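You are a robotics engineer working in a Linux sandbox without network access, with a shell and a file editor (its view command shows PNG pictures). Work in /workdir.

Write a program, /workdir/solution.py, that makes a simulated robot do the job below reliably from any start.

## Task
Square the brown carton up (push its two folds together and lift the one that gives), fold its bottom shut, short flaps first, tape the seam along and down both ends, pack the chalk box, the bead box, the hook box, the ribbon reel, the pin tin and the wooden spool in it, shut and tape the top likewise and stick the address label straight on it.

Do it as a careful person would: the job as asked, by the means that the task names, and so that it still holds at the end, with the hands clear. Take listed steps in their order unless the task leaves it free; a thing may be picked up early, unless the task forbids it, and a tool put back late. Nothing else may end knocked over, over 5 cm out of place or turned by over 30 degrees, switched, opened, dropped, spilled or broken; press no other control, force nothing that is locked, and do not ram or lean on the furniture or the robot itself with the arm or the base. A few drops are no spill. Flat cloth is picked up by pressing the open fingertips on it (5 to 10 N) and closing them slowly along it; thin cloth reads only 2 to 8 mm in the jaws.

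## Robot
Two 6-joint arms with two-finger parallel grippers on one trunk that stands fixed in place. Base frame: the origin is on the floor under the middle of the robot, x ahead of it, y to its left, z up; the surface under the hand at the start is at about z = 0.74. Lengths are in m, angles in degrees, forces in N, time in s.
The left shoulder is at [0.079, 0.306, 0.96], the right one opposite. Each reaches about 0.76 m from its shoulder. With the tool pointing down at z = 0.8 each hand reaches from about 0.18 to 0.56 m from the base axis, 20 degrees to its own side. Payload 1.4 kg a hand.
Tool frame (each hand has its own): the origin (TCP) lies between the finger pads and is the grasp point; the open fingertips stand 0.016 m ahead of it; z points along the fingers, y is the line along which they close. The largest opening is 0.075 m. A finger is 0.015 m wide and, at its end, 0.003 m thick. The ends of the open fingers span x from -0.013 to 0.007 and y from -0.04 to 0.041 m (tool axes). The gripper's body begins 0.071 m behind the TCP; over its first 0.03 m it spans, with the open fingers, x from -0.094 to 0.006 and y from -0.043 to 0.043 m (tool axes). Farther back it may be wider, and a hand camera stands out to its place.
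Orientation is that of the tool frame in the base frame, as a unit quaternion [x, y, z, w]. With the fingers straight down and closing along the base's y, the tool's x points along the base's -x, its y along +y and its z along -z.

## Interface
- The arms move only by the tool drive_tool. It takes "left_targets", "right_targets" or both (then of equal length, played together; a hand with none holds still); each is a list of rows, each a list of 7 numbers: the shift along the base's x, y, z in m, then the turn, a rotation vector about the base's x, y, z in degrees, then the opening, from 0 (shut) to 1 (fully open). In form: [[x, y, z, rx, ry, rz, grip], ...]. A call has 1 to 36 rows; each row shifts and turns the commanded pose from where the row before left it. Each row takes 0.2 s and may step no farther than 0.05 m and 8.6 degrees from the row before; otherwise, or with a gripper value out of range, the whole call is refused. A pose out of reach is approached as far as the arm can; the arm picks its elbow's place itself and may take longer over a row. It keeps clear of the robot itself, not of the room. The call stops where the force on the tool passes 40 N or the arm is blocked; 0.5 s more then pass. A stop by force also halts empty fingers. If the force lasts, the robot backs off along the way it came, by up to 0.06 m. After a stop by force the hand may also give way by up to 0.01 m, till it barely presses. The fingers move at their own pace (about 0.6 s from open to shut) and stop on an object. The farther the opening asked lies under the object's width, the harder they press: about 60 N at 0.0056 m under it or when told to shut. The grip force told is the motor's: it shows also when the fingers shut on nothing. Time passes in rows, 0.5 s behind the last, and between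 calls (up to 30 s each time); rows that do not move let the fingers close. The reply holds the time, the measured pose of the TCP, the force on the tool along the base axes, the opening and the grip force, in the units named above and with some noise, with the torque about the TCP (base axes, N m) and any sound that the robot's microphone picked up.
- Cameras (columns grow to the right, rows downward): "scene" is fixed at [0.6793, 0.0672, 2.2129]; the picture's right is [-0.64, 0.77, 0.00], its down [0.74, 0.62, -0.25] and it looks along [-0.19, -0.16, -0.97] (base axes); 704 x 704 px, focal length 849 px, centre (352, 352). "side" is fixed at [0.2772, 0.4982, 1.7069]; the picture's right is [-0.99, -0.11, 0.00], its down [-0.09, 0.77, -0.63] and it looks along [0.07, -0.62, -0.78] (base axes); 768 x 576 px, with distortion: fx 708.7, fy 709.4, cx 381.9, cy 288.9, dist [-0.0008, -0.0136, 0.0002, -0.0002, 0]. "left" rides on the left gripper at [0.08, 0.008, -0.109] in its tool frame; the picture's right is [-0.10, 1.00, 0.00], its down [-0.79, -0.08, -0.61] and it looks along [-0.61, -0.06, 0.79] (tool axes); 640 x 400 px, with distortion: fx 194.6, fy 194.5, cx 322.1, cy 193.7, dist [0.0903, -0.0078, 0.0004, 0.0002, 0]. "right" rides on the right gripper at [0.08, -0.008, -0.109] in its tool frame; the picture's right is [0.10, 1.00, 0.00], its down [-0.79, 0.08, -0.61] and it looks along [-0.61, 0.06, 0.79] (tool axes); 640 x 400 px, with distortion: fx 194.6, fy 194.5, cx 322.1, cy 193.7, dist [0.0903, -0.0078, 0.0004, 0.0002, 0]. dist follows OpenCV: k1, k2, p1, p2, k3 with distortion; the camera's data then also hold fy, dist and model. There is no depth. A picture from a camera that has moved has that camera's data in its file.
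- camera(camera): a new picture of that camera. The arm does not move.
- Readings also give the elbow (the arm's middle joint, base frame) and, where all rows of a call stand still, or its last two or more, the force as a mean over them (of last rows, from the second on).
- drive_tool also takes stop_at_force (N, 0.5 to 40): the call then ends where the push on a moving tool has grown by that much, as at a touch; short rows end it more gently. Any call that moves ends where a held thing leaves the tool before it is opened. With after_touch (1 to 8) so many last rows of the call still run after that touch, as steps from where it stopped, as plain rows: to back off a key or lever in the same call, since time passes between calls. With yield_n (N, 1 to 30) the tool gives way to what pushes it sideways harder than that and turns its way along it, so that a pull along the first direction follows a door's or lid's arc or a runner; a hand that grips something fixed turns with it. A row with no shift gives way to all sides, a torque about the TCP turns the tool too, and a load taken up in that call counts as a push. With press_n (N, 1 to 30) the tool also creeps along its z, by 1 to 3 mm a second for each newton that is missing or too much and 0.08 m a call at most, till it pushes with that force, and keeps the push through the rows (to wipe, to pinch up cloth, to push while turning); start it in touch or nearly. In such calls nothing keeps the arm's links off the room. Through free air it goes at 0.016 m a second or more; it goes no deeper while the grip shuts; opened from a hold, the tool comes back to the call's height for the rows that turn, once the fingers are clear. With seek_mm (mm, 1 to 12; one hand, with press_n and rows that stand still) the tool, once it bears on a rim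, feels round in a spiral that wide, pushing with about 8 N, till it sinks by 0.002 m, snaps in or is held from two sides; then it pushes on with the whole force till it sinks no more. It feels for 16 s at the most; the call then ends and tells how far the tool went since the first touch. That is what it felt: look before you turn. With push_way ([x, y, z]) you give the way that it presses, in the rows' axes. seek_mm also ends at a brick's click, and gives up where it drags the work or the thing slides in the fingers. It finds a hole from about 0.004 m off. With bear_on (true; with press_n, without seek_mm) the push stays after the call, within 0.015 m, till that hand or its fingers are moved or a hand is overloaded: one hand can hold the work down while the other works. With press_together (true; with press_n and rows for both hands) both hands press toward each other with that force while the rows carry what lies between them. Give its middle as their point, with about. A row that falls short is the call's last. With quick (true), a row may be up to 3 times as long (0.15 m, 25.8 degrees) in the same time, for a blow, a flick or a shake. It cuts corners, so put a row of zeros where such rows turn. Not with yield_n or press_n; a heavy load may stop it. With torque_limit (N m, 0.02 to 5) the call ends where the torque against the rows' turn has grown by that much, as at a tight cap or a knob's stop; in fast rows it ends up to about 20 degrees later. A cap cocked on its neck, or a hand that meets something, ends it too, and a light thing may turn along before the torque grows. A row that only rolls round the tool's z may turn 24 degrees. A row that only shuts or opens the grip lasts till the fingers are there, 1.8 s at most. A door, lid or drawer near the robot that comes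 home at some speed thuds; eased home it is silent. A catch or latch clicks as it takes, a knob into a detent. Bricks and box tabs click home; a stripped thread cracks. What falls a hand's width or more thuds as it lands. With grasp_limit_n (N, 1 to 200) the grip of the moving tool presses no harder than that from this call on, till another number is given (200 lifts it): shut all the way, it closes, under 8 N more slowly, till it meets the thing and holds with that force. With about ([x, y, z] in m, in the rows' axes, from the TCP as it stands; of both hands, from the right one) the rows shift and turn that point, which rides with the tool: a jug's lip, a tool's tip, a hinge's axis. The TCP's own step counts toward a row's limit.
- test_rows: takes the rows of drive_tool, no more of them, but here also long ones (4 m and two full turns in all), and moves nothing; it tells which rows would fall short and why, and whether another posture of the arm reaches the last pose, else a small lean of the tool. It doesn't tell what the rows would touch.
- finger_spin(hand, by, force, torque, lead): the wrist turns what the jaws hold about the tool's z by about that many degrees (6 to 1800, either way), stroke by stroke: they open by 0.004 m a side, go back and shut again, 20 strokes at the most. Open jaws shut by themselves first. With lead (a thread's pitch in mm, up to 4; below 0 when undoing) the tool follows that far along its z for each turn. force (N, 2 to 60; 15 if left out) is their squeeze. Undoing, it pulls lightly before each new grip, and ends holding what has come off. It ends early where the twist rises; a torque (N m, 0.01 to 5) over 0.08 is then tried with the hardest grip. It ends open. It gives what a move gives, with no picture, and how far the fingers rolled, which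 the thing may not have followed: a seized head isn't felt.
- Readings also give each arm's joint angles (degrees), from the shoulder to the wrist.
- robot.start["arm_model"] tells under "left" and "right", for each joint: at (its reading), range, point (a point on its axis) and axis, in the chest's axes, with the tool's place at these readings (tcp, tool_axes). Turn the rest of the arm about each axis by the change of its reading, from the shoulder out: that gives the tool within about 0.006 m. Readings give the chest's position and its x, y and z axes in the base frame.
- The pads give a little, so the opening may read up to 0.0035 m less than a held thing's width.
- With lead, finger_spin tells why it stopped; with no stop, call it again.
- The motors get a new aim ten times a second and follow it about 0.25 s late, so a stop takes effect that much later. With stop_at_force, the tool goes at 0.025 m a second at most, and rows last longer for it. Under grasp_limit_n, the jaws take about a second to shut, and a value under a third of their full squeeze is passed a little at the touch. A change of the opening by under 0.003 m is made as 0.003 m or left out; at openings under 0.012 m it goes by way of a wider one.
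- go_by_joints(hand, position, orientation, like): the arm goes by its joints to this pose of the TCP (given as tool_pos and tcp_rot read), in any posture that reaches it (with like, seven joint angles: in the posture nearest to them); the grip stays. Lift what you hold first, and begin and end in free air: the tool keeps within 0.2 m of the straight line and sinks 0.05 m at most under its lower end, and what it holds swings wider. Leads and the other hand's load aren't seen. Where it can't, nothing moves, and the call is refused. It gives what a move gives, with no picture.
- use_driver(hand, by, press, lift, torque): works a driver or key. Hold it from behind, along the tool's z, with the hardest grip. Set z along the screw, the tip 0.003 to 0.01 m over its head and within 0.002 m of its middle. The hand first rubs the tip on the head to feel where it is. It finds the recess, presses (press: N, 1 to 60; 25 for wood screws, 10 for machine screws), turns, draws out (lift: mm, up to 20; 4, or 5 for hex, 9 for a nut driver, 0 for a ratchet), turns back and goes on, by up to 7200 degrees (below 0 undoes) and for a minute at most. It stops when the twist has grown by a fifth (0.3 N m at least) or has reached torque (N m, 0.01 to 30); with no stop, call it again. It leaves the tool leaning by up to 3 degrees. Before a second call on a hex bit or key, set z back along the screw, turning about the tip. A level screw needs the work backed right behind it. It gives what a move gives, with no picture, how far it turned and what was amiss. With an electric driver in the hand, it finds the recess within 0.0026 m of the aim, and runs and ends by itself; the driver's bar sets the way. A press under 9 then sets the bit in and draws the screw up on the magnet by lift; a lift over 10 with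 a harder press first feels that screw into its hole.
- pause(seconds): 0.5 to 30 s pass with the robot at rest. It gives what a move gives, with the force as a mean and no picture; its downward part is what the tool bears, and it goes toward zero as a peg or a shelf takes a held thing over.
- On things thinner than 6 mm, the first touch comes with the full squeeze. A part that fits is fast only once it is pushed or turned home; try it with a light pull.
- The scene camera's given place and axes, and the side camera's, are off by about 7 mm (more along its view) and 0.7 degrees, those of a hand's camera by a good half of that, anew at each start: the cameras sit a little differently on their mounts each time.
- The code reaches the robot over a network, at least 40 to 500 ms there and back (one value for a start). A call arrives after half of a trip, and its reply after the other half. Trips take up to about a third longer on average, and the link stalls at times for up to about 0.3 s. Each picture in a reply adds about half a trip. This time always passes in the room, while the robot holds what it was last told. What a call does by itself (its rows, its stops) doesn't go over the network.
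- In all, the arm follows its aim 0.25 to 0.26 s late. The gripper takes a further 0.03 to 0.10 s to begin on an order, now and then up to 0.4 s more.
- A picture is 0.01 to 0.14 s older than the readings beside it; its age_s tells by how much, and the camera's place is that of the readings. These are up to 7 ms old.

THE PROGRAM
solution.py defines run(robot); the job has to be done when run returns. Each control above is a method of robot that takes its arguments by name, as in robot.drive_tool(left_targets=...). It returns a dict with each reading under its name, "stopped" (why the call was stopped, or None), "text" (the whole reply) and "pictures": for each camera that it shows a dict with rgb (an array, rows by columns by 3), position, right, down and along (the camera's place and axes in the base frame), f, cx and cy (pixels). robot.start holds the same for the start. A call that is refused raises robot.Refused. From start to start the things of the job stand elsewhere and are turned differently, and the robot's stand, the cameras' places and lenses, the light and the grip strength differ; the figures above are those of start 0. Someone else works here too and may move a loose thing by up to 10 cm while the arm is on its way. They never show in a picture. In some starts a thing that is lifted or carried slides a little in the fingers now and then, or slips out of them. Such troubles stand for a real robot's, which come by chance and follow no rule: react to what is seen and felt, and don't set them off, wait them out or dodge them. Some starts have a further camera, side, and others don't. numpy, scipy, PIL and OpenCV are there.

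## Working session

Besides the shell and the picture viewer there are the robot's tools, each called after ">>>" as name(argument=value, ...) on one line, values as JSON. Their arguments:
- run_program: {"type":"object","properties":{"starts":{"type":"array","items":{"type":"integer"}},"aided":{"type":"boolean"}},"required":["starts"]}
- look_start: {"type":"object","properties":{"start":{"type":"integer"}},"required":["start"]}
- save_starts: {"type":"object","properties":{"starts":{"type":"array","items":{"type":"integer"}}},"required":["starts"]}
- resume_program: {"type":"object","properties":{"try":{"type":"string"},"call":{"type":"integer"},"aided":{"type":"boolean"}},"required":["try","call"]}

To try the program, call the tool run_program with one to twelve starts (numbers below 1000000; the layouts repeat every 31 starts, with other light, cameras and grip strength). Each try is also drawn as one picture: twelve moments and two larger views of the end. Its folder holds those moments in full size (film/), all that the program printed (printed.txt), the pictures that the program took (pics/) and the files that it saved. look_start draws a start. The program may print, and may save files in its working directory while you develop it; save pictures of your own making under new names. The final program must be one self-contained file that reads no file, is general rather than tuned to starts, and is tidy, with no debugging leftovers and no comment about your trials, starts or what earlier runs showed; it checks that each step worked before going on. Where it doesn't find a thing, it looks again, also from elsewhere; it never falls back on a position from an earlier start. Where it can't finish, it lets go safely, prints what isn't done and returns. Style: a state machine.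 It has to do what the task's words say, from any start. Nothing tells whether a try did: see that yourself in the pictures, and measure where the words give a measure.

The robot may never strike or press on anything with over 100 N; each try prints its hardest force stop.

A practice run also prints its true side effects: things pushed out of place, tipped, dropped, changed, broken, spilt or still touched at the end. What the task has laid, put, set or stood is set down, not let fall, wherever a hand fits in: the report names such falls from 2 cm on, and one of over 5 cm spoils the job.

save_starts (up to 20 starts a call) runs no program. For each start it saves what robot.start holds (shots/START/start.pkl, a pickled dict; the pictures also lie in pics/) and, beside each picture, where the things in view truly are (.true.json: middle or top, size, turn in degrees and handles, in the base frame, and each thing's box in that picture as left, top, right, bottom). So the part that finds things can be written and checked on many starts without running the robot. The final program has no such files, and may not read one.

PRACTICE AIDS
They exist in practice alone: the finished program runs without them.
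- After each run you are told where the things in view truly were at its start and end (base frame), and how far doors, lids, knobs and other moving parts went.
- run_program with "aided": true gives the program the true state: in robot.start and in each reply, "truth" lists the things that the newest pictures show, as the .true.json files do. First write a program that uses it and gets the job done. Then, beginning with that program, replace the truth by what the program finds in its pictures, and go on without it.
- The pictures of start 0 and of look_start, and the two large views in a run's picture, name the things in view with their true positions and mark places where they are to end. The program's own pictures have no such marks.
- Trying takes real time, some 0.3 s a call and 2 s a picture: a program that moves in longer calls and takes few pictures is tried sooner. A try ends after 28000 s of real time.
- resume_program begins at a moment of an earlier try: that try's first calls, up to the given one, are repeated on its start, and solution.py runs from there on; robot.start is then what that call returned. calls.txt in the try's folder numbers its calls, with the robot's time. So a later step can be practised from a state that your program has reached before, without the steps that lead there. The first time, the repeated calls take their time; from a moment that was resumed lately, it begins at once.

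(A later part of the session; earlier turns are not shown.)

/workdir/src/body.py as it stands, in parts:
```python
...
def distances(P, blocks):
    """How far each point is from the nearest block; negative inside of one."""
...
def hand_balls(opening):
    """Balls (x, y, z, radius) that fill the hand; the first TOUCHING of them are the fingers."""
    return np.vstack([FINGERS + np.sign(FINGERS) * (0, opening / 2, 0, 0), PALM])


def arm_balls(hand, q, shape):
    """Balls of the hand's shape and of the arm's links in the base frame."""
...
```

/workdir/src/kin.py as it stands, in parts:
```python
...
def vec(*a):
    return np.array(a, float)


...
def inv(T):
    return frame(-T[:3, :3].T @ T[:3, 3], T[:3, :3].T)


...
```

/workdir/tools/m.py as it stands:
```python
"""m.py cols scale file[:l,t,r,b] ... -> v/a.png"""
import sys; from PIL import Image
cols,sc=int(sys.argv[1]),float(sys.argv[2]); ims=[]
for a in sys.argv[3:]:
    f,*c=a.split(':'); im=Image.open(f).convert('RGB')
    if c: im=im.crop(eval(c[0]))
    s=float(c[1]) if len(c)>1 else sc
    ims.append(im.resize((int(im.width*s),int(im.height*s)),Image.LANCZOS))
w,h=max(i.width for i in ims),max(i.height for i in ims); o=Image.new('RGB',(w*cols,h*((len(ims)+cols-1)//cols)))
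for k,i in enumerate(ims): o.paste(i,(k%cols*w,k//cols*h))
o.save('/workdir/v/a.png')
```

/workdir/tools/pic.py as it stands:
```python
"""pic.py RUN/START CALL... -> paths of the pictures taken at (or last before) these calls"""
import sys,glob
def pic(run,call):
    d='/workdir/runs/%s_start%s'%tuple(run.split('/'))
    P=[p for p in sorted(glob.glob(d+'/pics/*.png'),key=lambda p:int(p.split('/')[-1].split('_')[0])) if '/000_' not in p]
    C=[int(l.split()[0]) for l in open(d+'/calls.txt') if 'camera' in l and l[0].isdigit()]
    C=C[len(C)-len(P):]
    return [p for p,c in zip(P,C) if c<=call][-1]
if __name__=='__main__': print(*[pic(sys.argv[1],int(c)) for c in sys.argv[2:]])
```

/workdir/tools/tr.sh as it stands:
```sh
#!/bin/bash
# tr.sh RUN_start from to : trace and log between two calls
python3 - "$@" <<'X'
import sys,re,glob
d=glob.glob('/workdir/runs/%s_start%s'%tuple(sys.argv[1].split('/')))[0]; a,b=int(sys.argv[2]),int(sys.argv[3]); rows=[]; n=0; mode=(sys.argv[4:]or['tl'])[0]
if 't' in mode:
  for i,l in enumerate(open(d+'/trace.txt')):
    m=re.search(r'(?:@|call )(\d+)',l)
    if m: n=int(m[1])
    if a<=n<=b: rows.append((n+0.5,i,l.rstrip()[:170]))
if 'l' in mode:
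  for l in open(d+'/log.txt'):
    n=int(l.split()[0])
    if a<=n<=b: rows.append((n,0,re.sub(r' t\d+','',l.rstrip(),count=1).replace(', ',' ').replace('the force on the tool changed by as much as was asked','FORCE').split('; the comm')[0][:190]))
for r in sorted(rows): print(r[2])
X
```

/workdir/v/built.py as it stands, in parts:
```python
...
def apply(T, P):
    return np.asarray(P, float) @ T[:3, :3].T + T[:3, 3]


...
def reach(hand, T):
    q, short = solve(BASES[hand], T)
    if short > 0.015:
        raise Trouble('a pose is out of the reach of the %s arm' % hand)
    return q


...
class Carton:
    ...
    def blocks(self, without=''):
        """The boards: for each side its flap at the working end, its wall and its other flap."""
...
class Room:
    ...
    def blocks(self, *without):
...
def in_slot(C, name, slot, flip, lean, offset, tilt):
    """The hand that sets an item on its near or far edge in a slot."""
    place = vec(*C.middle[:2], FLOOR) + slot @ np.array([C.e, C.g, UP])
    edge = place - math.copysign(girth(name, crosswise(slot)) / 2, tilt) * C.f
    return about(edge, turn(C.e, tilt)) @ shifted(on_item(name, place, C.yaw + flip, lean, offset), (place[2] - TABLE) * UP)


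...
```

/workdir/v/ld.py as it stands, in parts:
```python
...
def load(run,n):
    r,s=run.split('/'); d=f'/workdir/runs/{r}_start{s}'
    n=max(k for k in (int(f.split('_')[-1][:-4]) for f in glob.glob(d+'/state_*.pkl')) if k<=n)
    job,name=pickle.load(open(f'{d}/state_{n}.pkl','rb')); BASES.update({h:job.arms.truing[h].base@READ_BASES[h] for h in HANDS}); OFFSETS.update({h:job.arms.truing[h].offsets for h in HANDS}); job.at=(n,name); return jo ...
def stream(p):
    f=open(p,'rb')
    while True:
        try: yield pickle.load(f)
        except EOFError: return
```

View /workdir/v/a.png

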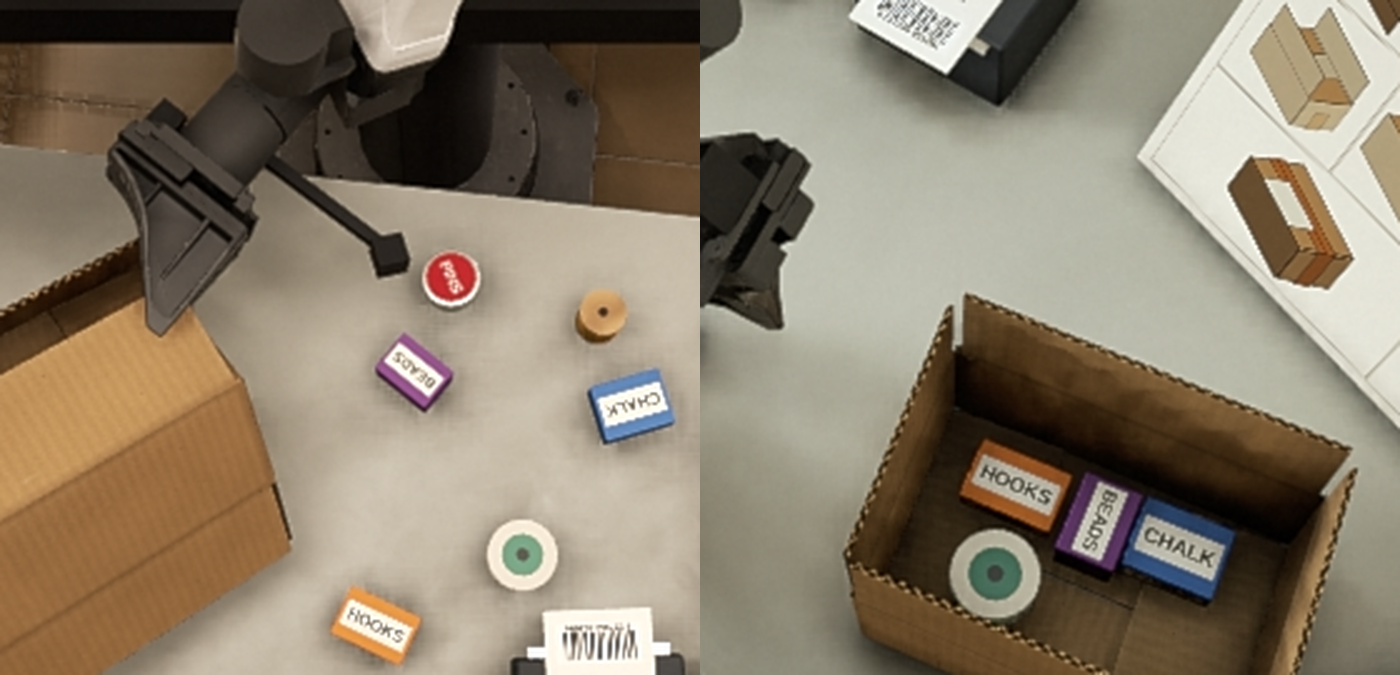

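```bash
cd /workdir; cat src/find.py; sed -n '/^def loaded/,$p' src/kin.py
```

```text
from calib import *


# ---------------------------------------------------------------- finding things by their tops

GREY, WHITE, PRINTED, DARK = (-0.08, 0, 0), (0.3, 0, 0), (0.2, 0, 0), (-0.8, -0.05, 0)
BLUE, PURPLE, ORANGE, GREEN = (-0.2, -0.77, 0), (-0.32, -0.11, -0.45), (-0.2, 0.95, 0.13), (-0.3, -0.35, 0.28)
RED, WOOD, BROWN, YELLOW = (-0.45, 0.8, -0.5), (-0.1, 0.46, 0.04), (-0.37, 0.59, 0.06), (-0.25, 1.0, 0.3)


def tone(colours):
    return np.tanh(np.asarray(colours, np.float32) * np.float32((1.3, 1.2, 2.0)))


class Stencil:
    """What the top of a thing looks like.

    A part is its middle, its radius or half sizes and its colour; later parts cover earlier ones.
    The ground is expected in a border round them. The look repeats after the period, in degrees.
    A top with a slope rises along its x."""

    def __init__(self, height, period, border, *parts, slope=0):
        self.height, self.period, self.border, self.parts, self.slope = height, period, border, parts, slope
        self.radius = max(np.linalg.norm(np.abs(p) + h) if np.ndim(h) else np.linalg.norm(p) + h for p, h, _ in parts)

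    def outside(self, xy):
        """For each part, how far outside of it the points lie."""
        return [(np.abs(xy - p) - h).max(axis=-1) if np.ndim(h) else np.linalg.norm(xy - p, axis=-1) - h
                for p, h, _ in self.parts]

    def paint(self, xy, cell, eye, ground):
        """Tones and weights at points of the level plane as seen from the eye. The thing's sides have no weight."""
        eye, points = eye @ ry(-self.slope), xy @ ry(-self.slope)[:2]
        xy = (eye + (points - eye) * eye[2] / (eye[2] - points[..., 2:]))[..., :2]
        foot = eye[:2] * self.height / max(eye[2], 0.05)
        outside = self.outside(xy)
        tones = np.broadcast_to(tone(ground), xy.shape[:2] + (3,))
        for d, (_, _, colour) in zip(outside, self.parts):
            share = ramp(-d, -cell, cell)[..., None]
            tones = tones * (1 - share) + tone(colour) * share
        d = np.min(outside, axis=0)
        sides = np.min([self.outside(xy - s * foot) for s in (0.25, 0.5, 0.75, 1)], axis=(0, 1))
        weights = np.maximum(ramp(-d, -cell, 0), 0.5 * ramp(self.border - d, 0, cell) * ramp(sides, -cell, 0))
        return tones.astype(np.float32), (weights / weights.sum()).astype(np.float32)


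def box_top(size, colour):
    half = vec(*size[:2]) / 2
    return Stencil(size[2], 180, 0.01, ((0, 0), half, colour), ((0, 0), half * (0.86, 0.55), PRINTED))


def round_top(height, *rings):
    return Stencil(height, 0, 0.01, *[((0, 0), r, colour) for r, colour in rings])


def plain_top(size, colour):
    return Stencil(size[2], 180, 0.01, ((0, 0), vec(*size[:2]) / 2, colour))


def rolling_top(size, ends, middle):
    half = vec(*size[:2]) / 2
    return Stencil(size[2] / 2, 180, 0.01, ((0, 0), half, ends), ((0, 0), half - (0.003, 0.001), middle))


ITEMS = {'chalk box': (0.056, 0.044, 0.024), 'bead box': (0.05, 0.036, 0.034), 'hook box': (0.058, 0.038, 0.02),
         'ribbon reel': (0.052, 0.052, 0.028), 'pin tin': (0.046, 0.046, 0.026), 'wooden spool': (0.036, 0.036, 0.041)}
BOXES = {'chalk box': BLUE, 'bead box': PURPLE, 'hook box': ORANGE}
ROUNDS = {'ribbon reel': (WHITE, GREEN), 'pin tin': (WHITE, WHITE), 'wooden spool': (WOOD, YELLOW)}

# The ways in which a fallen item can lie. On a side or an end, its x runs along what was its height.
LIES = {'': (0, 1, 2), ' upside down': (0, 1, 2), ' on its side': (2, 0, 1), ' on its end': (2, 1, 0)}
SIZES = {name + lie: tuple(size[i] for i in order) for name, size in ITEMS.items() for lie, order in LIES.items()}
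STENCILS = {
    **{name + lie: (plain_top if lie else box_top)(SIZES[name + lie], colour) for name, colour in BOXES.items() for lie in LIES},
    **{name + ' on its side': rolling_top(SIZES[name + ' on its side'], *colours) for name, colours in ROUNDS.items()},
    'ribbon reel': round_top(0.028, (0.026, WHITE), (0.0145, GREEN), (0.0045, DARK)),
    'ribbon reel upside down': round_top(0.028, (0.026, WHITE)),
    'pin tin': round_top(0.026, (0.023, WHITE), (0.0195, RED)),
    'pin tin upside down': round_top(0.026, (0.023, WHITE)),
    'wooden spool': round_top(0.041, (0.018, WOOD), (0.004, DARK)),
    'label': Stencil(0.075, 360, 0.008, ((0, 0.029), (0.058, 0.054), DARK), ((0, 0), (0.038, 0.057), WHITE),
                     ((0, -0.034), (0.026, 0.01), GREY)),
    'stuck label': Stencil(0, 360, 0.012, ((0, 0), (0.057, 0.038), WHITE), ((-0.033, 0), (0.013, 0.028), GREY)),
    'tape gun': Stencil(0.057, 360, 0.012, ((0.01, 0), (0.063, 0.0105), RED), ((0.128, 0.026), 0.053, ORANGE),
                        ((0.128, 0.026), 0.037, RED), ((0.232, -0.035), 0.013, DARK)),
    'rod block': Stencil(0.028, 180, 0.02, ((0, 0), (0.115, 0.025), BROWN)),
    'sheet': Stencil(0.003, 360, 0.02, ((0.05, 0), (0.05, 0.205), PRINTED), ((0.052, 0.1), (0.026, 0.038), BROWN),
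                     ((0.047, -0.1), (0.036, 0.05), BROWN), ((0.03, -0.1), (0.018, 0.027), PRINTED), slope=58),
    'flat carton': Stencil(0.008, 180, 0.025, ((0, 0), (0.185, 0.125), BROWN))}


class Sighting:
    """Where the top of a thing was seen, how it is turned and how well it matched (up to 1). Its kind names the stencil."""

    def __init__(self, kind, place, yaw, score=1.0):
        self.kind, self.place, self.yaw, self.score = kind, place, yaw, score
        self.T = frame(place, rz(yaw))


def match(view, kind, centre, reach, yaws, cell, ground, taken=()):
    """The best match of a stencil in the level plane through the centre, within a reach along x and y.

    Places within the taken blocks don't count."""
    stencil = STENCILS[kind]
    m = math.ceil((stencil.radius + stencil.border) / cell)
    nx, ny = (np.ceil(np.broadcast_to(reach, 2) / cell).astype(int) + m)
    xy = cell * np.stack(np.mgrid[-nx:nx + 1, -ny:ny + 1], axis=-1)
    P = centre + np.dstack([xy, 0 * xy[..., 0]])
    coarse = P[1::3, 1::3].reshape(-1, 3)
    shown, free = (cv2.resize(mask.reshape(P[1::3, 1::3, 0].shape).astype(np.float32), P.shape[1::-1])
                   for mask in (view.shows(coarse), distances(coarse, taken) > 0))
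    seen = tone(view.read(cv2.merge([view.light, view.warm, view.green]), view.pixels(P))) * shown[..., None]
    planes, ignored = [*cv2.split(seen), (seen * seen).sum(axis=2)], np.float32((0.97, 0.75, 0.75))
    best, places, free = Sighting(kind, centre, 0.0, -1.0), P[m:-m, m:-m], free[m:-m, m:-m]
    for yaw in yaws:
        R = rz(yaw)
        tones, weights = stencil.paint(xy[nx - m:nx + m + 1, ny - m:ny + m + 1] @ R[:2, :2], cell, (view.T[:3, 3] - centre) @ R, ground)
        pattern = (tones - ignored * (tones * weights[..., None]).sum(axis=(0, 1))) * weights[..., None]
        sums = np.dstack([cv2.matchTemplate(plane, weights, cv2.TM_CCORR) for plane in planes])
        own, power = (pattern * tones).sum(), np.maximum(sums[..., 3] - sums[..., :3] ** 2 @ ignored, 0)
        score = free * cv2.matchTemplate(seen, pattern, cv2.TM_CCORR) / np.sqrt(own * (power + 0.1 * own))
        i, j = np.unravel_index(score.argmax(), score.shape)
        if score[i, j] > best.score:
            best = Sighting(kind, places[i, j], float(yaw), float(score[i, j]))
    return best


def search(view, kind, centre, reach, yaw=0.0, swing=180.0, taken=(), floor=TABLE):
    """Looks for a thing that stands on the table or on a floor of card, first coarsely and then finely."""
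    stencil, ground = STENCILS[kind], GREY if floor == TABLE else BROWN
    centre, swing = vec(centre[0], centre[1], floor + stencil.height), min(swing, stencil.period / 2)
    cell = float(np.clip(stencil.radius / 16, 0.002, 0.005))
    step = min(15.0, math.degrees(4 * cell / stencil.radius))
    rough = match(view, kind, centre, reach, yaw + np.arange(-swing, swing + 0.1, step), cell, ground, taken)
    turns = np.linspace(-0.7 * step, 0.7 * step, 11) if stencil.period else [0.0]
    return match(view, kind, rough.place, 3 * cell, rough.yaw + np.array(turns), cell / 2.5, ground)


LABEL_HALF, LABEL_HELD = vec(0.057, 0.038), -0.042
LABEL_RIM = np.array([(x, s * 0.038, 0, s) for x in np.linspace(-0.03, 0.05, 9) for s in (1, -1)]
                     + [(0.057, y, 1, 0) for y in np.linspace(-0.033, 0.033, 14)])


def drooping(xy, poses):
    """Points of a label that is held by one end, for rows of its shift along and across, its turn and its droop."""
    along, across, turned, droop = poses.T[:, :, None]
    free = xy[:, 0] - LABEL_HELD
    share = np.minimum(free[:, None] * (np.arange(6) + 0.5) / 6 / (LABEL_HALF[0] - LABEL_HELD), 1)
    slope = np.radians(droop[..., None]) * (1 - (1 - share) ** 3)
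    x, z, c, s = free * np.cos(slope).mean(axis=-1), -free * np.sin(slope).mean(axis=-1), np.cos(np.radians(turned)), np.sin(np.radians(turned))
    return np.stack([LABEL_HELD + along + c * x - s * xy[:, 1], across + s * x + c * xy[:, 1], z], axis=-1)


def search_hanging(view, L):
    """How well the rim of a label shows that leaves the fingers in the frame L, and how it has shifted and turned in them."""
    pale = np.tanh(1.5 * (view.light - view.warm) + 0.3).astype(np.float32)
    shown, pose = view.shows(apply(L, drooping(LABEL_RIM, vec(0, 0, 0, 35)[None])[0])), vec(0, 0, 0, 35)
    for size, count, band in ((1.0, 4, 0.005), (0.5, 2, 0.0035), (0.2, 2, 0.0025)):
        poses = pose + size * vec(0.004, 0.004, 5, 8) * np.array(list(itertools.product(range(-count, count + 1), repeat=4)))
        inner, outer = (view.read(pale, view.pixels(apply(L, drooping(LABEL_RIM[:, :2] + d * LABEL_RIM[:, 2:], poses)))) for d in (-band, band))
        scores = (np.tanh(1.5 * (inner - outer)) * shown).mean(axis=1)
        pose = poses[scores.argmax()]
    return scores.max(), shifted(about(vec(LABEL_HELD, 0, 0), rz(pose[2])), vec(*pose[:2], 0))
def loaded(hand, T, pushes, give=GIVE_READ + GIVE_UNREAD):
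    """The command under which the soft joints hold the tool at T while it pushes with (force, point) pairs."""
    q = reach(hand, T)
    points, ways = joint_axes(hand, q)
    return fk(hand, q + give * sum((np.cross(p - points, f) * ways).sum(axis=1) for f, p in pushes))


def TRACE(*a):
    print('   ', *[np.round(x, 4) if isinstance(x, (float, np.ndarray)) else x for x in a])
```

```bash
cd /workdir; cat tools/ed.py; cat v/ld.py; python3 tools/m.py 2 1 "$(python3 tools/pic.py 095/13 644)" "$(python3 tools/pic.py 095/13 644):(130,230,330,400):3.5"; tools/tr.sh 095/18 495 545 t | cut -c1-200 | grep -v "see@\|peek"
```

```text
"""usage: from ed import sub"""
def sub(f,a,b,n=1):
    p='/workdir/src/'+f+'.py'; s=open(p).read()
    assert s.count(a)>=1 and (n==0 or s.count(a)==n),(f,s.count(a),a[:70])
    open(p,'w').write(s.replace(a,b))
def span(f,a,z,b):
    """replace from a up to (not including) z; z=None: to the end"""
    p='/workdir/src/'+f+'.py'; s=open(p).read(); assert s.count(a)==1,(f,s.count(a),a)
    i=s.index(a); j=len(s) if z is None else s.index(z,i+len(a))
    open(p,'w').write(s[:i]+b+s[j:])
import sys,pickle,glob,time; sys.path.insert(0,'/workdir/src'); sys.path.insert(0,'/workdir/v')
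from job import *
np.set_printoptions(precision=3,suppress=True,linewidth=200)
def load(run,n):
    r,s=run.split('/'); d=f'/workdir/runs/{r}_start{s}'
    n=max(k for k in (int(f.split('_')[-1][:-4]) for f in glob.glob(d+'/state_*.pkl')) if k<=n)
    job,name=pickle.load(open(f'{d}/state_{n}.pkl','rb')); BASES.update({h:job.arms.truing[h].base@READ_BASES[h] for h in HANDS}); OFFSETS.update({h:job.arms.truing[h].offsets for h in HANDS}); job.at=(n,name); return job
def stream(p):
    f=open(p,'rb')
    while True:
        try: yield pickle.load(f)
        except EOFError: return
  fit@499 slr (0.421 -0.200 -71) sk92 R-1 N1 sup0.72 n244 | [ 1 -2  2] y-71.0 t90 sk87 fT-2 lB90
    inside ((-0.04, -0.02, 0), 0, 20, 0, 0) [-0.0057 -0.0016  0.0166] [ 0.6 -0.1 -0.9] stopped in row 25 (right hand): the force on the tool changed by as much as was ask
    inside ((-0.04, -0.02, 0), 0, 20, 0, 0) [-0.0062  0.0014  0.0148] [ 0.9 -0.7  2. ] stopped in row 4 (right hand): the force on the tool changed by as much as was aske
    inside ((-0.04, -0.02, 0), 0, 20, 0, 0) [ 0.0016 -0.0014  0.0176] [-0.8  0.8 -0.6] stopped in row 3 (right hand): the force on the tool changed by as much as was aske
    inside ((-0.04, -0.02, 0), 0, 20, 0, 0) [-0.0039 -0.0002  0.0155] [-0.1 -0.5 -1.2] stopped in row 5 (right hand): the force on the tool changed by as much as was aske
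Trouble in stow: the hand does not get into the carton
   at call 514 set_inside:75<stow:209
  fit@528 slr (0.422 -0.196 -71) sk92 L2 R-3 sup0.75 n540 | [2 2 2] y-71.0 t90 sk87 fT-2 rT-1
  fit@528 slr (0.422 -0.196 -71) sk92 L2 R-3 sup0.75 n542 | [2 2 2] y-71.0 t90 sk87 fT-2 rT-1
== stow call 529 t979 cpu39
== fetch call 529 t979 cpu39
    lift ribbon reel ('right', np.float64(-11.901674492632864), (2, 0, 0, 0))
    width 0.0511 [0.001  0.0004 0.0014]
== stow call 538 t1002 cpu39
  fit@542 slr (0.421 -0.197 -71) sk92 L2 R-3 sup0.68 n280 | [1 2 2] y-71.0 t90 sk87 fT-2 rT-1
    inside ((np.float64(0.0), np.float64(-0.028), 0.0), 180, 2, 0, -3) [ 0.0013 -0.0002 -0.0003] [ 0.  -0.2  1. ] None
```

View /workdir/v/a.png

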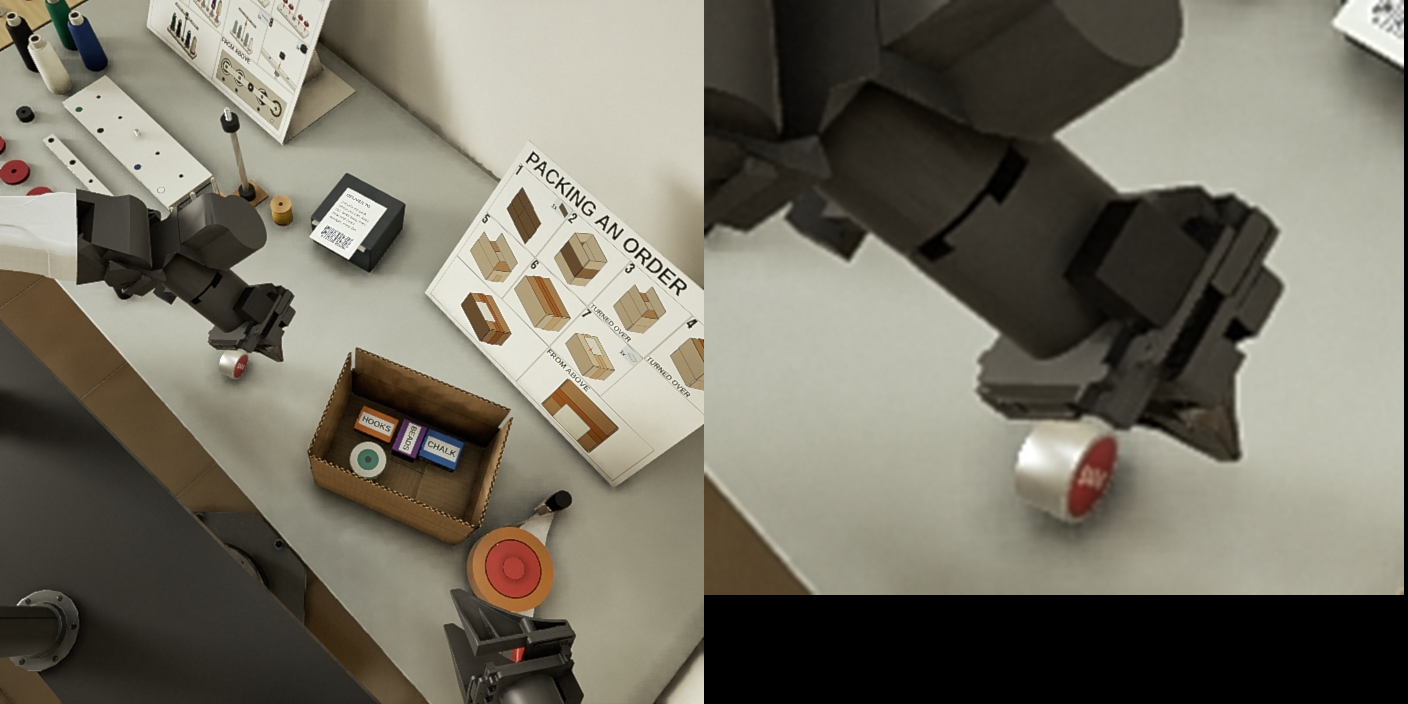

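```bash
cd /workdir; python3 - <<'X'
import sys; sys.path.insert(0,'v')
from ld import *
for r in stream('runs/095_start13/finds.pkl'):
    if r[0]==644: print(r[-1]); break
for r in stream('runs/094_start5/fits.pkl'):
    if r[0]>520 and 'bead box' in r[-1]: t=r[-1]['bead box']
print(t)
X
sed -n '/^class View/,/^def /p' src/vision.py; sed -n '/^def first_hits/,/^def /p' src/*.py | head -24;  tools/tr.sh 095/18 499 515 l | cut -c1-150
```

```text
{'name': 'pin tin', 'centre': [0.361, 0.118, 0.763], 'size': [0.046, 0.046, 0.026], 'yaw': -175.0, 'tilt': 86, 'foot_top_z': [0.733, 0.793]}
{'name': 'bead box', 'centre': [0.471, -0.184, 0.764], 'size': [0.05, 0.036, 0.034], 'yaw': 169.0, 'tilt': 86, 'foot_top_z': [0.744, 0.784]}
class View:
    """A picture, its camera's lens and pose, and its colours with the cast taken out."""

    def __init__(self, picture):
        R = axes(picture['along'], picture['down'])
        self.T = frame(picture['position'], R)
        self.focal = vec(picture['f'], picture.get('fy', picture['f']))
        self.centre = vec(picture['cx'], picture['cy']) - 0.5
        self.dist = np.array(picture.get('dist', np.zeros(5)), float)
        self.size = vec(*picture['rgb'].shape[1::-1])
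        self.log = np.log(cv2.GaussianBlur(picture['rgb'].astype(np.float32), (0, 0), 0.7) + 8)
        r, g, b = cv2.split(self.log)
        self.light, warm, green = (r + g + b) / 3, r - b, g - (r + b) / 2
        plain = (self.light > np.median(self.light) - 0.2) & (np.abs(warm - 0.12) < 0.33) & (np.abs(green) < 0.12)
        if plain.sum() < 500:
            self.warm, self.green, self.level = warm - 0.1, green, 5.0
        else:
            self.warm, self.green = warm - np.percentile(warm[plain], 30), green - np.median(green[plain])
            self.level = float(np.median(self.light[plain]))
        self.light = self.light - self.level
        self.hidden = np.zeros((0, 4))
        self.spread = np.full(6, 1e-6)
        self.pivot = self.T[:3, 3]

    def pixels(self, P, T=None):
        d = apply(inv(self.T if T is None else T), P)
        z = np.maximum(d[..., 2], 1e-3)
        x, y = d[..., 0] / z, d[..., 1] / z
        k1, k2, p1, p2, k3 = self.dist
        r2 = np.minimum(x * x + y * y, 5.0)
        f = 1 + r2 * (k1 + r2 * (k2 + r2 * k3))
        uv = np.stack([x * f + 2 * p1 * x * y + p2 * (r2 + 2 * x * x), y * f + p1 * (r2 + 2 * y * y) + 2 * p2 * x * y], -1)
        return uv * self.focal + self.centre

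    def rays(self, uv):
        xy = cv2.undistortPoints(((np.asarray(uv, float) - self.centre) / self.focal).reshape(-1, 1, 2), np.eye(3), self.dist)
        d = np.column_stack([xy[:, 0], np.ones(len(xy))]) @ self.T[:3, :3].T
        return d / np.linalg.norm(d, axis=1, keepdims=True)

    def shows(self, P, border=2):
        """Which of the points lie in the picture and not behind the robot."""
        uv = self.pixels(P)
        ok = ((uv > border) & (uv < self.size - 1 - border)).all(axis=-1)
        d, c = P - self.T[:3, 3], self.hidden[:, :3] - self.T[:3, 3]
        far = np.linalg.norm(d, axis=1, keepdims=True)
        along = d / far @ c.T
        behind = ((c * c).sum(axis=1) - along ** 2 < self.hidden[:, 3] ** 2) & (along > 0) & (along < far)
        return ok & ~behind.any(axis=1)

    @staticmethod
    def read(image, uv):
        uv = np.asarray(uv, np.float32)
        return cv2.remap(image, uv[..., 0], uv[..., 1], cv2.INTER_LINEAR, borderMode=cv2.BORDER_REPLICATE)

    def brown(self):
        return (ramp(self.warm, 0.2, 0.42) * ramp(self.green, -0.12, -0.05)).astype(np.float32)

    def black(self):
        return (ramp(-self.light, 0.55, 0.85) * ramp(-self.warm, -0.45, -0.3)).astype(np.float32)


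# ---------------------------------------------------------------- fitting a shape to the edges in pictures

def first_hits(origin, rays, blocks):
def first_hits(origin, rays, blocks):
    """For each ray: how far the nearest block is, the normal of the face met and whether that is a board's rim."""
    R = np.array([b.T[:3, :3] for b in blocks])
    half = np.array([b.half for b in blocks])
    o = np.array([(origin - b.T[:3, 3]) @ b.T[:3, :3] for b in blocks])[:, None]
    d = rays @ R
    d = np.where(np.abs(d) < 1e-9, 1e-9, d)
    near, far = (-np.sign(d) * half[:, None] - o) / d, (np.sign(d) * half[:, None] - o) / d
    enter = near.max(axis=2)
    enter = np.where((enter < far.min(axis=2)) & (enter > 0), enter, 9.0)
    which, each = enter.argmin(axis=0), np.arange(len(rays))
    axis = near[which, each].argmax(axis=1)
    return enter[which, each], R[which, :, axis], (half[which, axis] > 0.005) & (half[which].min(axis=1) < 0.005)


FREE, STEP, RIM_EDGE, CREASE = range(4)


class Outline:
    """Points on those edges of some blocks that a view should show, and the picture across each of them."""

    def __init__(self, view, blocks, step):
        eye, rows = view.T[:3, 3], []
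        for i, block in enumerate(blocks):
500 set_inside:58<stow:209 R8 [0.3906 -0.171 0.8911] F[0.2 0.1 0.1] w0.0509
501 set_inside:59<stow:209 R1 [0.3898 -0.17 0.8896] F[0.2 0.3 1.1] w0.0509
502 set_inside:63<stow:209 R2 [0.3889 -0.1697 0.8927] F[0.3 -1.3 -1.0] w0.0509
503 set_inside:64<stow:209 R26 [0.3853 -0.1644 0.7862] F[0.6 -0.1 -0.9] w0.0509 stopped in row 25 (right hand): FORCE
505 set_inside:63<stow:209 R2 [0.3878 -0.1639 0.791] F[2.1 0.7 -2.0] w0.0509
506 set_inside:64<stow:209 R5 [0.3881 -0.163 0.7845] F[0.9 -0.7 2.0] w0.0509 stopped in row 4 (right hand): FORCE
508 set_inside:63<stow:209 R3 [0.389 -0.1731 0.7895] F[-0.2 1.2 -0.5] w0.0509
509 set_inside:64<stow:209 R5 [0.3879 -0.1714 0.7872] F[-0.8 0.8 -0.6] w0.0509 stopped in row 3 (right hand): FORCE
511 set_inside:63<stow:209 R2 [0.3899 -0.1698 0.7913] F[1.2 -0.2 -0.6] w0.0509
512 set_inside:64<stow:209 R6 [0.3873 -0.1657 0.7852] F[-0.1 -0.5 -1.2] w0.0509 stopped in row 5 (right hand): FORCE
514 set_inside:74<stow:209 R16 [0.3899 -0.1668 0.9689] F[-0.2 -0.2 -0.9] w0.0509
515 free_hands:243<regroup:264 L4 [0.313 0.4131 1.077] F[0.4 0.4 0.8] w0.0686
```

```bash
cd /workdir; grep -h "inside" runs/09[45]_start*/trace.txt | sed 's/np.float64//g; s/stopped in row.*/STOP/' | cut -c5-130 | sort | awk '{print}' | head -60;  grep "peek@50[47]\|peek@51[03]" runs/095_start18/trace.txt; python3 tools/m.py 1 1.5 "$(python3 tools/pic.py 095/18 504)"
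```

```text
inside (((0.0), (-0.028), 0.0), 180, 2, 0, -3) [ 0.0013 -0.0002 -0.0003] [ 0.  -0.2  1. ] None
inside (((0.0), (-0.035), (0.028)), 180, 0, 0, -3) [-0.0006  0.0016 -0.0017] [ 0.1 -0.4  1.4] None
inside ((-0.004, 0.035, 0), 0, 8, 0, 18) [ 0.0012  0.0001 -0.0006] [-1.4  0.   0.8] None
inside ((-0.004, 0.035, 0), 0, 8, 0, 18) [-0.0001  0.001   0.0006] [-0.2  0.2  2.2] None
inside ((-0.004, 0.035, 0), 180, 2, 0, 18) [ 0.0014 -0.0009 -0.0005] [-0.5  0.1 -0.2] None
inside ((-0.04, -0.02, 0), 0, 20, 0, 0) [ 0.0016 -0.0014  0.0176] [-0.8  0.8 -0.6] STOP
inside ((-0.04, -0.02, 0), 0, 20, 0, 0) [-0.0039 -0.0002  0.0155] [-0.1 -0.5 -1.2] STOP
inside ((-0.04, -0.02, 0), 0, 20, 0, 0) [-0.0057 -0.0016  0.0166] [ 0.6 -0.1 -0.9] STOP
inside ((-0.04, -0.02, 0), 0, 20, 0, 0) [-0.0058 -0.0006  0.0119] [ 0.6 -0.4 -0.8] STOP
inside ((-0.04, -0.02, 0), 0, 20, 0, 0) [-0.0062  0.0014  0.0148] [ 0.9 -0.7  2. ] STOP
inside ((-0.04, -0.02, 0), 0, 22, 0, 0) [-0.006  -0.0006  0.0136] [ 1.1  0.4 -0.5] STOP
inside ((-0.055, 0.035, 0), 0, 26, 0, 21) [-0.0058 -0.0015 -0.0005] [ 0.2 -0.2 -1.2] None
inside ((-0.055, 0.035, 0), 0, 26, 0, 21) [0.002  0.0179 0.0176] [ 0.7  0.6 -1.1] STOP
inside ((-0.055, 0.035, 0), 0, 28, 0, 24) [-0.0023 -0.0012  0.0126] [ 1.7  1.7 -0.8] STOP
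inside ((-0.055, 0.035, 0), 0, 28, 0, 24) [-0.0026 -0.0008  0.0104] [ 1.7 -0.2 -1.1] STOP
inside ((0.002, -0.034, 0), 0, 4, 0, -3) [ 0.0002  0.0014 -0.0007] [ 0.  -0.2  0.7] None
inside ((0.002, -0.034, 0), 0, 4, 0, -3) [ 0.0012 -0.0002 -0.0001] [-0.7 -1.1 -1.4] None
inside ((0.045, -0.02, 0), 180, 24, 0, 3) [0.0036 0.0009 0.0029] [-1.3 -0.2  5.2] None
inside ((0.045, -0.02, 0), 180, 24, 0, 3) [0.0074 0.0003 0.0081] [ 0.4 -0.2  0.1] STOP
inside ((0.047, 0.035, 0), 180, 22, 0, 24) [ 0.0005  0.0011 -0.0014] [-0.6  0.   1.6] None
inside ((0.047, 0.035, 0), 180, 22, 0, 24) [0.0015 0.0027 0.0017] [-2.   0.3  5.7] None
inside ((0.047, 0.035, 0), 180, 22, 0, 24) [0.0032 0.0014 0.0044] [-0.6  1.3  4.9] None
inside (0, 0, 0.01, 15) [-0.0041  0.0003  0.033 ] [-0.4  0.5  1.6] STOP
inside (0, 0, 0.01, 15) [-0.0043  0.0022  0.0381] [0.5 0.7 0.5] STOP
inside (0, 0, 0.01, 15) [-0.0058 -0.0002  0.0388] [-0.3  1.7 -0.9] STOP
inside (0, 0, 0.01, 15) [-0.0071  0.001   0.0328] [-1.1  0.1  3.3] STOP
inside (0, 0, 0.01, 15) [0.0041 0.0002 0.0326] [-0.1  0.1  4.6] STOP
inside (0, 0, 0.01, 15) [0.0076 0.0036 0.0373] [0.7 0.5 1. ] STOP
inside (0, 20, 0, 0) [-0.0048 -0.0014  0.0132] [ 0.6 -0.3 -0.7] STOP
inside (0, 20, 0, 0) [-0.008  -0.0014  0.0125] [ 0.3  0.2 -1.3] STOP
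inside (0, 20, 0, 0) [-0.0081  0.0014  0.0154] [1.5 0.7 0.1] STOP
inside (0, 20, 0, 0) [-0.0082 -0.0011  0.0156] [ 0.   0.6 -0.5] STOP
inside (0, 20, 0, 0) [0.0039 0.0024 0.017 ] [-0.6 -0.3 -0.2] STOP
inside (0, 20, 0, 3) [-0.0002  0.0028  0.014 ] [ 2.4 -0.8  0.5] STOP
inside (0, 20, 0, 3) [-0.0014  0.0007  0.0142] [ 1.3 -1.5  2.4] STOP
inside (0, 20, 0, 3) [-0.0019  0.0006  0.0163] [ 2.3 -0.7  0.4] STOP
inside (0, 20, 0, 3) [-0.0029  0.003   0.0163] [ 1.  -2.   1.3] STOP
inside (0, 20, 0, 3) [-0.0049  0.0008  0.0163] [-0.7 -0.2  1.6] STOP
inside (0, 20, 0, 3) [-0.009   0.0022  0.0142] [1.2 0.8 1.1] STOP
inside (0, 20, 0, 3) [-0.0093  0.0006  0.016 ] [-0.2 -1.4  2.2] STOP
inside (0, 20, 0, 3) [0.0014 0.0009 0.0161] [-0.4 -0.6  1. ] STOP
inside (0, 20, 0, 3) [0.0043 0.003  0.0163] [-0.6  0.2  1.7] STOP
inside (0, 26, 0, 21) [-0.0014 -0.0023  0.0025] [ 2.3 -0.5  0.4] STOP
inside (0, 26, 0, 21) [-0.0091 -0.0029 -0.0014] [-0.6 -0.1  0.8] None
inside (0, 26, 0, 21) [0.0017 0.0186 0.0175] [ 0.1  0.8 -0.9] STOP
inside (0, 28, 0, 24) [0.0003 0.0004 0.0001] [-0.6 -0.2  2. ] None
inside (0, 28, 0, 27) [ 0.0001 -0.0002  0.0338] [1.3 0.  0.9] STOP
inside (0, 28, 0, 27) [ 0.0011 -0.0014  0.0375] [-0.2  0.7  1.2] STOP
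inside (0, 28, 0, 27) [ 0.0017 -0.0006  0.033 ] [0.4 1.  0.3] STOP
inside (0, 28, 0, 27) [ 0.0048 -0.0005  0.0278] [-0.2  0.6  0. ] STOP
inside (0, 28, 0, 27) [-0.0002  0.0008  0.0272] [1.2 0.3 1.3] STOP
inside (0, 28, 0, 27) [-0.0006  0.0014  0.0231] [-0.3  0.1  0.6] STOP
inside (0, 28, 0, 27) [-0.0008 -0.0001  0.034 ] [-0.7  0.1  0.4] STOP
inside (0, 28, 0, 27) [-0.0021  0.0003  0.0342] [-0.3  0.7  0.1] STOP
inside (0, 28, 0, 27) [-0.0022  0.      0.0323] [ 1.1 -0.3  0.4] STOP
inside (0, 28, 0, 27) [-0.0025  0.002   0.0346] [ 0.   1.1 -0.3] STOP
inside (0, 28, 0, 27) [-0.003   0.      0.0283] [-0.2  0.1  0. ] STOP
inside (0, 28, 0, 27) [-0.0035  0.0021  0.034 ] [ 0.3 -0.2  0.7] STOP
inside (0, 28, 0, 27) [-0.0035 -0.0003  0.0262] [ 1.8  1.  -1.1] STOP
inside (0, 28, 0, 27) [-0.0036  0.0007  0.0285] [-1.1  0.2  0.5] STOP
  peek@504 [ 1 -2  2] y-71.0 t90 sk87 bB90 fB90 lB90 
  peek@507 [ 1 -2  2] y-71.0 t90 sk87 bB90 fB90 lB90 
  peek@510 [ 1 -2  2] y-71.0 t90 sk87 bB90 fB90 lB90 rB90 
  peek@513 [ 1 -2  2] y-71.0 t90 sk87 bB90 fB90 lB90 
```

View /workdir/v/a.png

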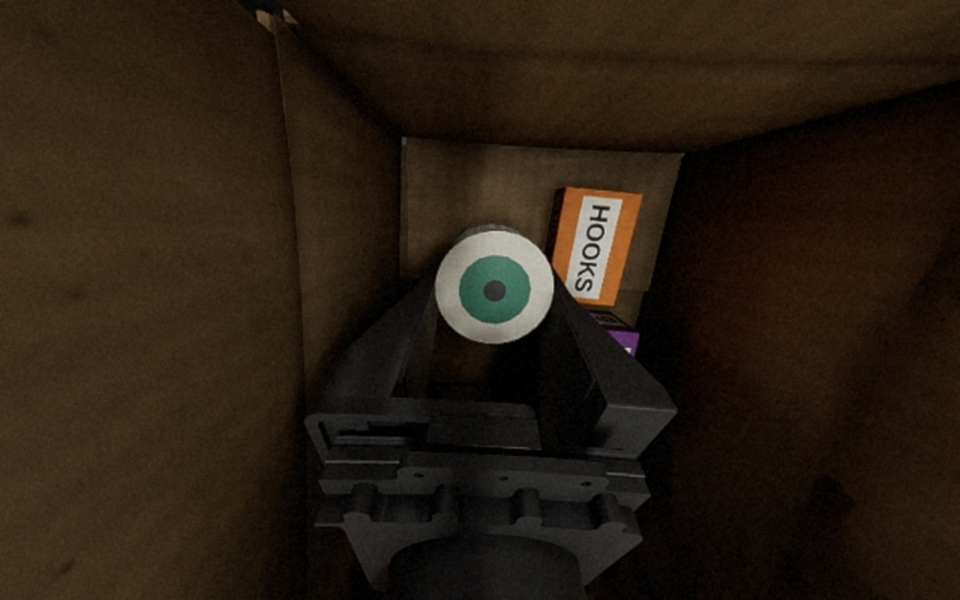

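```bash
cd /workdir; sed -n 1,114p src/body.py; python3 - <<'X'
import sys; sys.path.insert(0,'v')
from ld import *
j=load('095/18',499); C=j.carton
for name,flip,tilt in (('ribbon reel',0,0),('hook box',0,21),('pin tin',180,3),('chalk box',180,24)):
  for lean in range(12,32,4):
    T=in_slot(C,name,vec(*SLOTS[name]),flip,lean,0,tilt); B=arm_balls('right',reach('right',T),hand_balls(0.055))
    d=distances(B[:,:3],C.blocks())-B[:,3]; o=np.argsort(d)[:3]
    print(name,lean,[(int(d[i]*1000),(apply(inv(T),B[i,:3])*1000).astype(int).tolist(),((B[i,:3]-C.top)@C.T[:3,:3]*1000).astype(int).tolist()) for i in o])
X
```

```text
from kin import *


# ---------------------------------------------------------------- room and clearances

class Block:
    """A box in the room, given by the frame of its middle and its half sizes. Fingers may touch it if it is work."""

    def __init__(self, T, half, work=False):
        self.T, self.half, self.work = T, np.asarray(half, float), work
        self.rows = np.column_stack([T[:3, :3].T, -T[:3, 3] @ T[:3, :3], self.half])


def distances(P, blocks):
    """How far each point is from the nearest block; negative inside of one."""
    if not blocks:
        return np.ones(len(P))
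    rows = np.array([b.rows for b in blocks])
    d = np.abs(rows[:, :, :3] @ P.T + rows[:, :, 3:4]) - rows[:, :, 4:]
    return (np.sqrt((np.maximum(d, 0) ** 2).sum(axis=1)) + np.minimum(d.max(axis=1), 0)).min(axis=0)


def standing(p, yaw, size):
    """A box of the given size that stands on the table at p."""
    return Block(frame((p[0], p[1], TABLE + size[2] / 2), rz(yaw)), np.asarray(size) / 2)


PLATFORM = Block(frame((-0.1, 0, 0.8)), (0.255, 0.47, 0.115))
FINGER = np.array([[0.0, 0.0015, 0.012, 0.004], [-0.002, 0.002, 0.0, 0.005], [-0.004, 0.003, -0.016, 0.007],
                   [-0.004, 0.006, -0.036, 0.009], [-0.026, 0.005, -0.04, 0.009], [-0.007, 0.011, -0.06, 0.013],
                   [-0.034, 0.011, -0.06, 0.013], [-0.062, 0.008, -0.066, 0.011], [-0.087, 0.004, -0.073, 0.01]])
PALM = np.array([[x, y, -0.089, 0.021] for x in (-0.013, -0.044, -0.075) for y in (-0.025, 0.025)]
                + [[-0.044, 0, -0.118, 0.032], [-0.044, 0, -0.15, 0.033], [0.0, 0, -0.108, 0.01],
                   [0.03, 0, -0.113, 0.01], [0.055, 0, -0.118, 0.01], [0.089, 0, -0.126, 0.028]])
FINGERS = np.array([row * (1, s, 1, 1) for row in FINGER for s in (1, -1)])
TIP, TOUCHING, OPEN = vec(0, 0, 0.016), 12, 0.075


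def tipped(p, R):
    """The tool pose that has the fingertips at p."""
    return frame(p - R @ TIP, R)


def hand_balls(opening):
    """Balls (x, y, z, radius) that fill the hand; the first TOUCHING of them are the fingers."""
    return np.vstack([FINGERS + np.sign(FINGERS) * (0, opening / 2, 0, 0), PALM])


def arm_balls(hand, q, shape):
    """Balls of the hand's shape and of the arm's links in the base frame."""
    shoulder, elbow, pitch, yaw, tool = chain(BASES[hand], q)
    s, e, p = shoulder[:3, 3], elbow[:3, 3], pitch[:3, 3]
    bend = apply(elbow, (0.04, 0, FORE[1]))
    links = [(*yaw[:3, 3], 0.036), (*apply(yaw, (0, 0, 0.058)), 0.038), (*p, 0.043)]
    links += [(*(p + (bend - p) * t), r) for t, r in ((0.25, 0.042), (0.5, 0.044), (0.75, 0.058), (1.0, 0.07))]
    links += [(*e, 0.052)] + [(*(s + (e - s) * t), 0.04) for t in (0.75, 0.5, 0.25)] + [(*s, 0.058)]
    return np.vstack([np.column_stack([apply(tool, shape[:, :3]), shape[:, 3]]), links])


def room_gap(balls, blocks):
    """The least distance between the balls and the table or any of the blocks."""
    P, r = balls[:, :3], balls[:, 3]
    return (np.minimum(P[:, 2] - TABLE, distances(P, blocks)) - r).min()


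def self_gap(balls):
    """The least distance between an arm's outer part and the platform or its own upper arm."""
    outer, upper = balls[:-9], balls[-3:]
    return min((distances(outer[:, :3], [PLATFORM]) - outer[:, 3]).min(), arms_gap(outer, upper))


def arms_gap(a, b):
    d = np.linalg.norm(a[:, None, :3] - b[None, :, :3], axis=2)
    return (d - a[:, None, 3] - b[None, :, 3]).min()


def comfort(poses, opening=0.0, blocks=(), load=np.zeros((0, 4))):
    """How well poses of one or both hands can be taken: the least of the spare joint angles (degrees) and the gaps (mm).

    The fingers may touch the table and the work. The load is the right hand's."""
    joints = {hand: ik(hand, T) for hand, T in poses.items()}
    least = min(spare(hand, q) for hand, q in joints.items())
    if least < 0:
        return least - 30
    shape = hand_balls(opening)
    arms = [arm_balls(hand, q, shape if hand == 'left' else np.vstack([shape, load])) for hand, q in joints.items()]
    gaps = [min(self_gap(balls) - 0.008, room_gap(balls[TOUCHING:], blocks)) for balls in arms]
    fingers = np.vstack([balls[:TOUCHING] for balls in arms])
    gaps.append(2 * (distances(fingers[:, :3], [b for b in blocks if not b.work]) - fingers[:, 3]).min())
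    if len(arms) == 2:
        gaps.append(arms_gap(*arms) - 0.018)
    return min(least, 1000 * min(gaps))


def best(options, margins, enough=15.0):
    """The option whose least margin is largest, with that margin; or the first one whose margins are all enough."""
    top = (-math.inf, None)
    for option in options:
        least = math.inf
        for margin in margins(option):
            least = min(least, margin)
            if least <= top[0]:
                break
        else:
            top = (least, option)
            if least >= enough:
                break
    return top


def variants(*choices):
    """All combinations of the choices, those made of early ones first."""
    ranks = sorted(itertools.product(*[range(len(c)) for c in choices]), key=sum)
    return [tuple(c[i] for c, i in zip(choices, rank)) for rank in ranks]
ribbon reel 12 [(-18, [89, 0, -126], [-100, -19, 62]), (-1, [-51, 57, -166], [45, 37, 72]), (3, [-33, -38, -60], [6, -58, -28])]
ribbon reel 16 [(-8, [89, 0, -126], [-90, -19, 66]), (-1, [-53, 57, -166], [58, 37, 65]), (3, [-33, -38, -59], [9, -58, -31])]
ribbon reel 20 [(0, [-55, 56, -166], [69, 36, 57]), (2, [89, 0, -126], [-79, -19, 69]), (3, [-33, -38, -60], [13, -58, -34])]
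ribbon reel 24 [(-8, [-57, 56, -166], [80, 36, 49]), (3, [-33, -38, -59], [16, -58, -38]), (3, [-6, -38, -60], [-8, -58, -27])]
ribbon reel 28 [(-19, [-59, 55, -166], [91, 35, 39]), (-1, [-43, 0, -166], [77, -19, 47]), (3, [-33, -38, -60], [18, -58, -42])]
hook box 12 [(-24, [88, 0, -126], [-116, -24, 58]), (2, [0, -29, 12], [-58, 3, -95]), (8, [-44, 0, -166], [21, -28, 69])]
hook box 16 [(-24, [89, 0, -126], [-106, -26, 61]), (2, [0, -29, 11], [-59, 3, -95]), (9, [-50, 57, -166], [38, 27, 82])]
hook box 20 [(-14, [88, 0, -126], [-96, -27, 65]), (3, [0, -29, 12], [-60, 2, -94]), (6, [-52, 57, -166], [50, 29, 75])]
hook box 24 [(-4, [88, 0, -126], [-86, -28, 67]), (3, [-54, 57, -166], [61, 32, 67]), (3, [0, -29, 12], [-60, 2, -94])]
hook box 28 [(0, [-56, 56, -166], [71, 35, 58]), (3, [0, -28, 12], [-61, 2, -94]), (6, [88, 0, -125], [-75, -28, 69])]
pin tin 12 [(-21, [88, 0, -125], [106, -28, 63]), (0, [-7, 38, -59], [26, -62, -23]), (0, [-33, 38, -59], [0, -62, -28])]
pin tin 16 [(-11, [89, 0, -126], [96, -28, 67]), (0, [-6, 38, -60], [22, -62, -24]), (0, [-33, 38, -60], [-3, -62, -32])]
pin tin 20 [(-1, [88, 0, -125], [86, -28, 70]), (0, [-7, 38, -59], [18, -62, -26]), (0, [-34, 38, -59], [-6, -61, -35])]
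pin tin 24 [(0, [-7, 38, -59], [14, -62, -28]), (0, [-34, 38, -59], [-9, -61, -39]), (2, [-54, -57, -166], [-71, 29, 54])]
pin tin 28 [(-8, [-56, -56, -166], [-81, 29, 45]), (0, [-7, 38, -59], [11, -62, -30]), (0, [-34, 38, -59], [-12, -61, -42])]
chalk box 12 [(-22, [88, 0, -125], [106, -33, 56]), (0, [-44, 0, -166], [-31, -38, 67]), (2, [0, 28, 12], [48, 2, -95])]
chalk box 16 [(-12, [89, 0, -125], [96, -34, 60]), (1, [-43, 0, -166], [-42, -35, 62]), (3, [0, 29, 12], [49, 2, -94])]
chalk box 20 [(-1, [88, 0, -126], [86, -36, 63]), (3, [0, 29, 12], [49, 2, -94]), (4, [-43, 0, -166], [-52, -33, 56])]
chalk box 24 [(2, [-53, -57, -166], [-70, 23, 70]), (4, [0, 29, 11], [50, 2, -93]), (7, [-43, 0, -166], [-61, -30, 50])]
chalk box 28 [(-7, [-55, -56, -166], [-81, 26, 61]), (2, [-43, 0, -166], [-71, -27, 43]), (4, [0, 29, 12], [51, 1, -93])]
```

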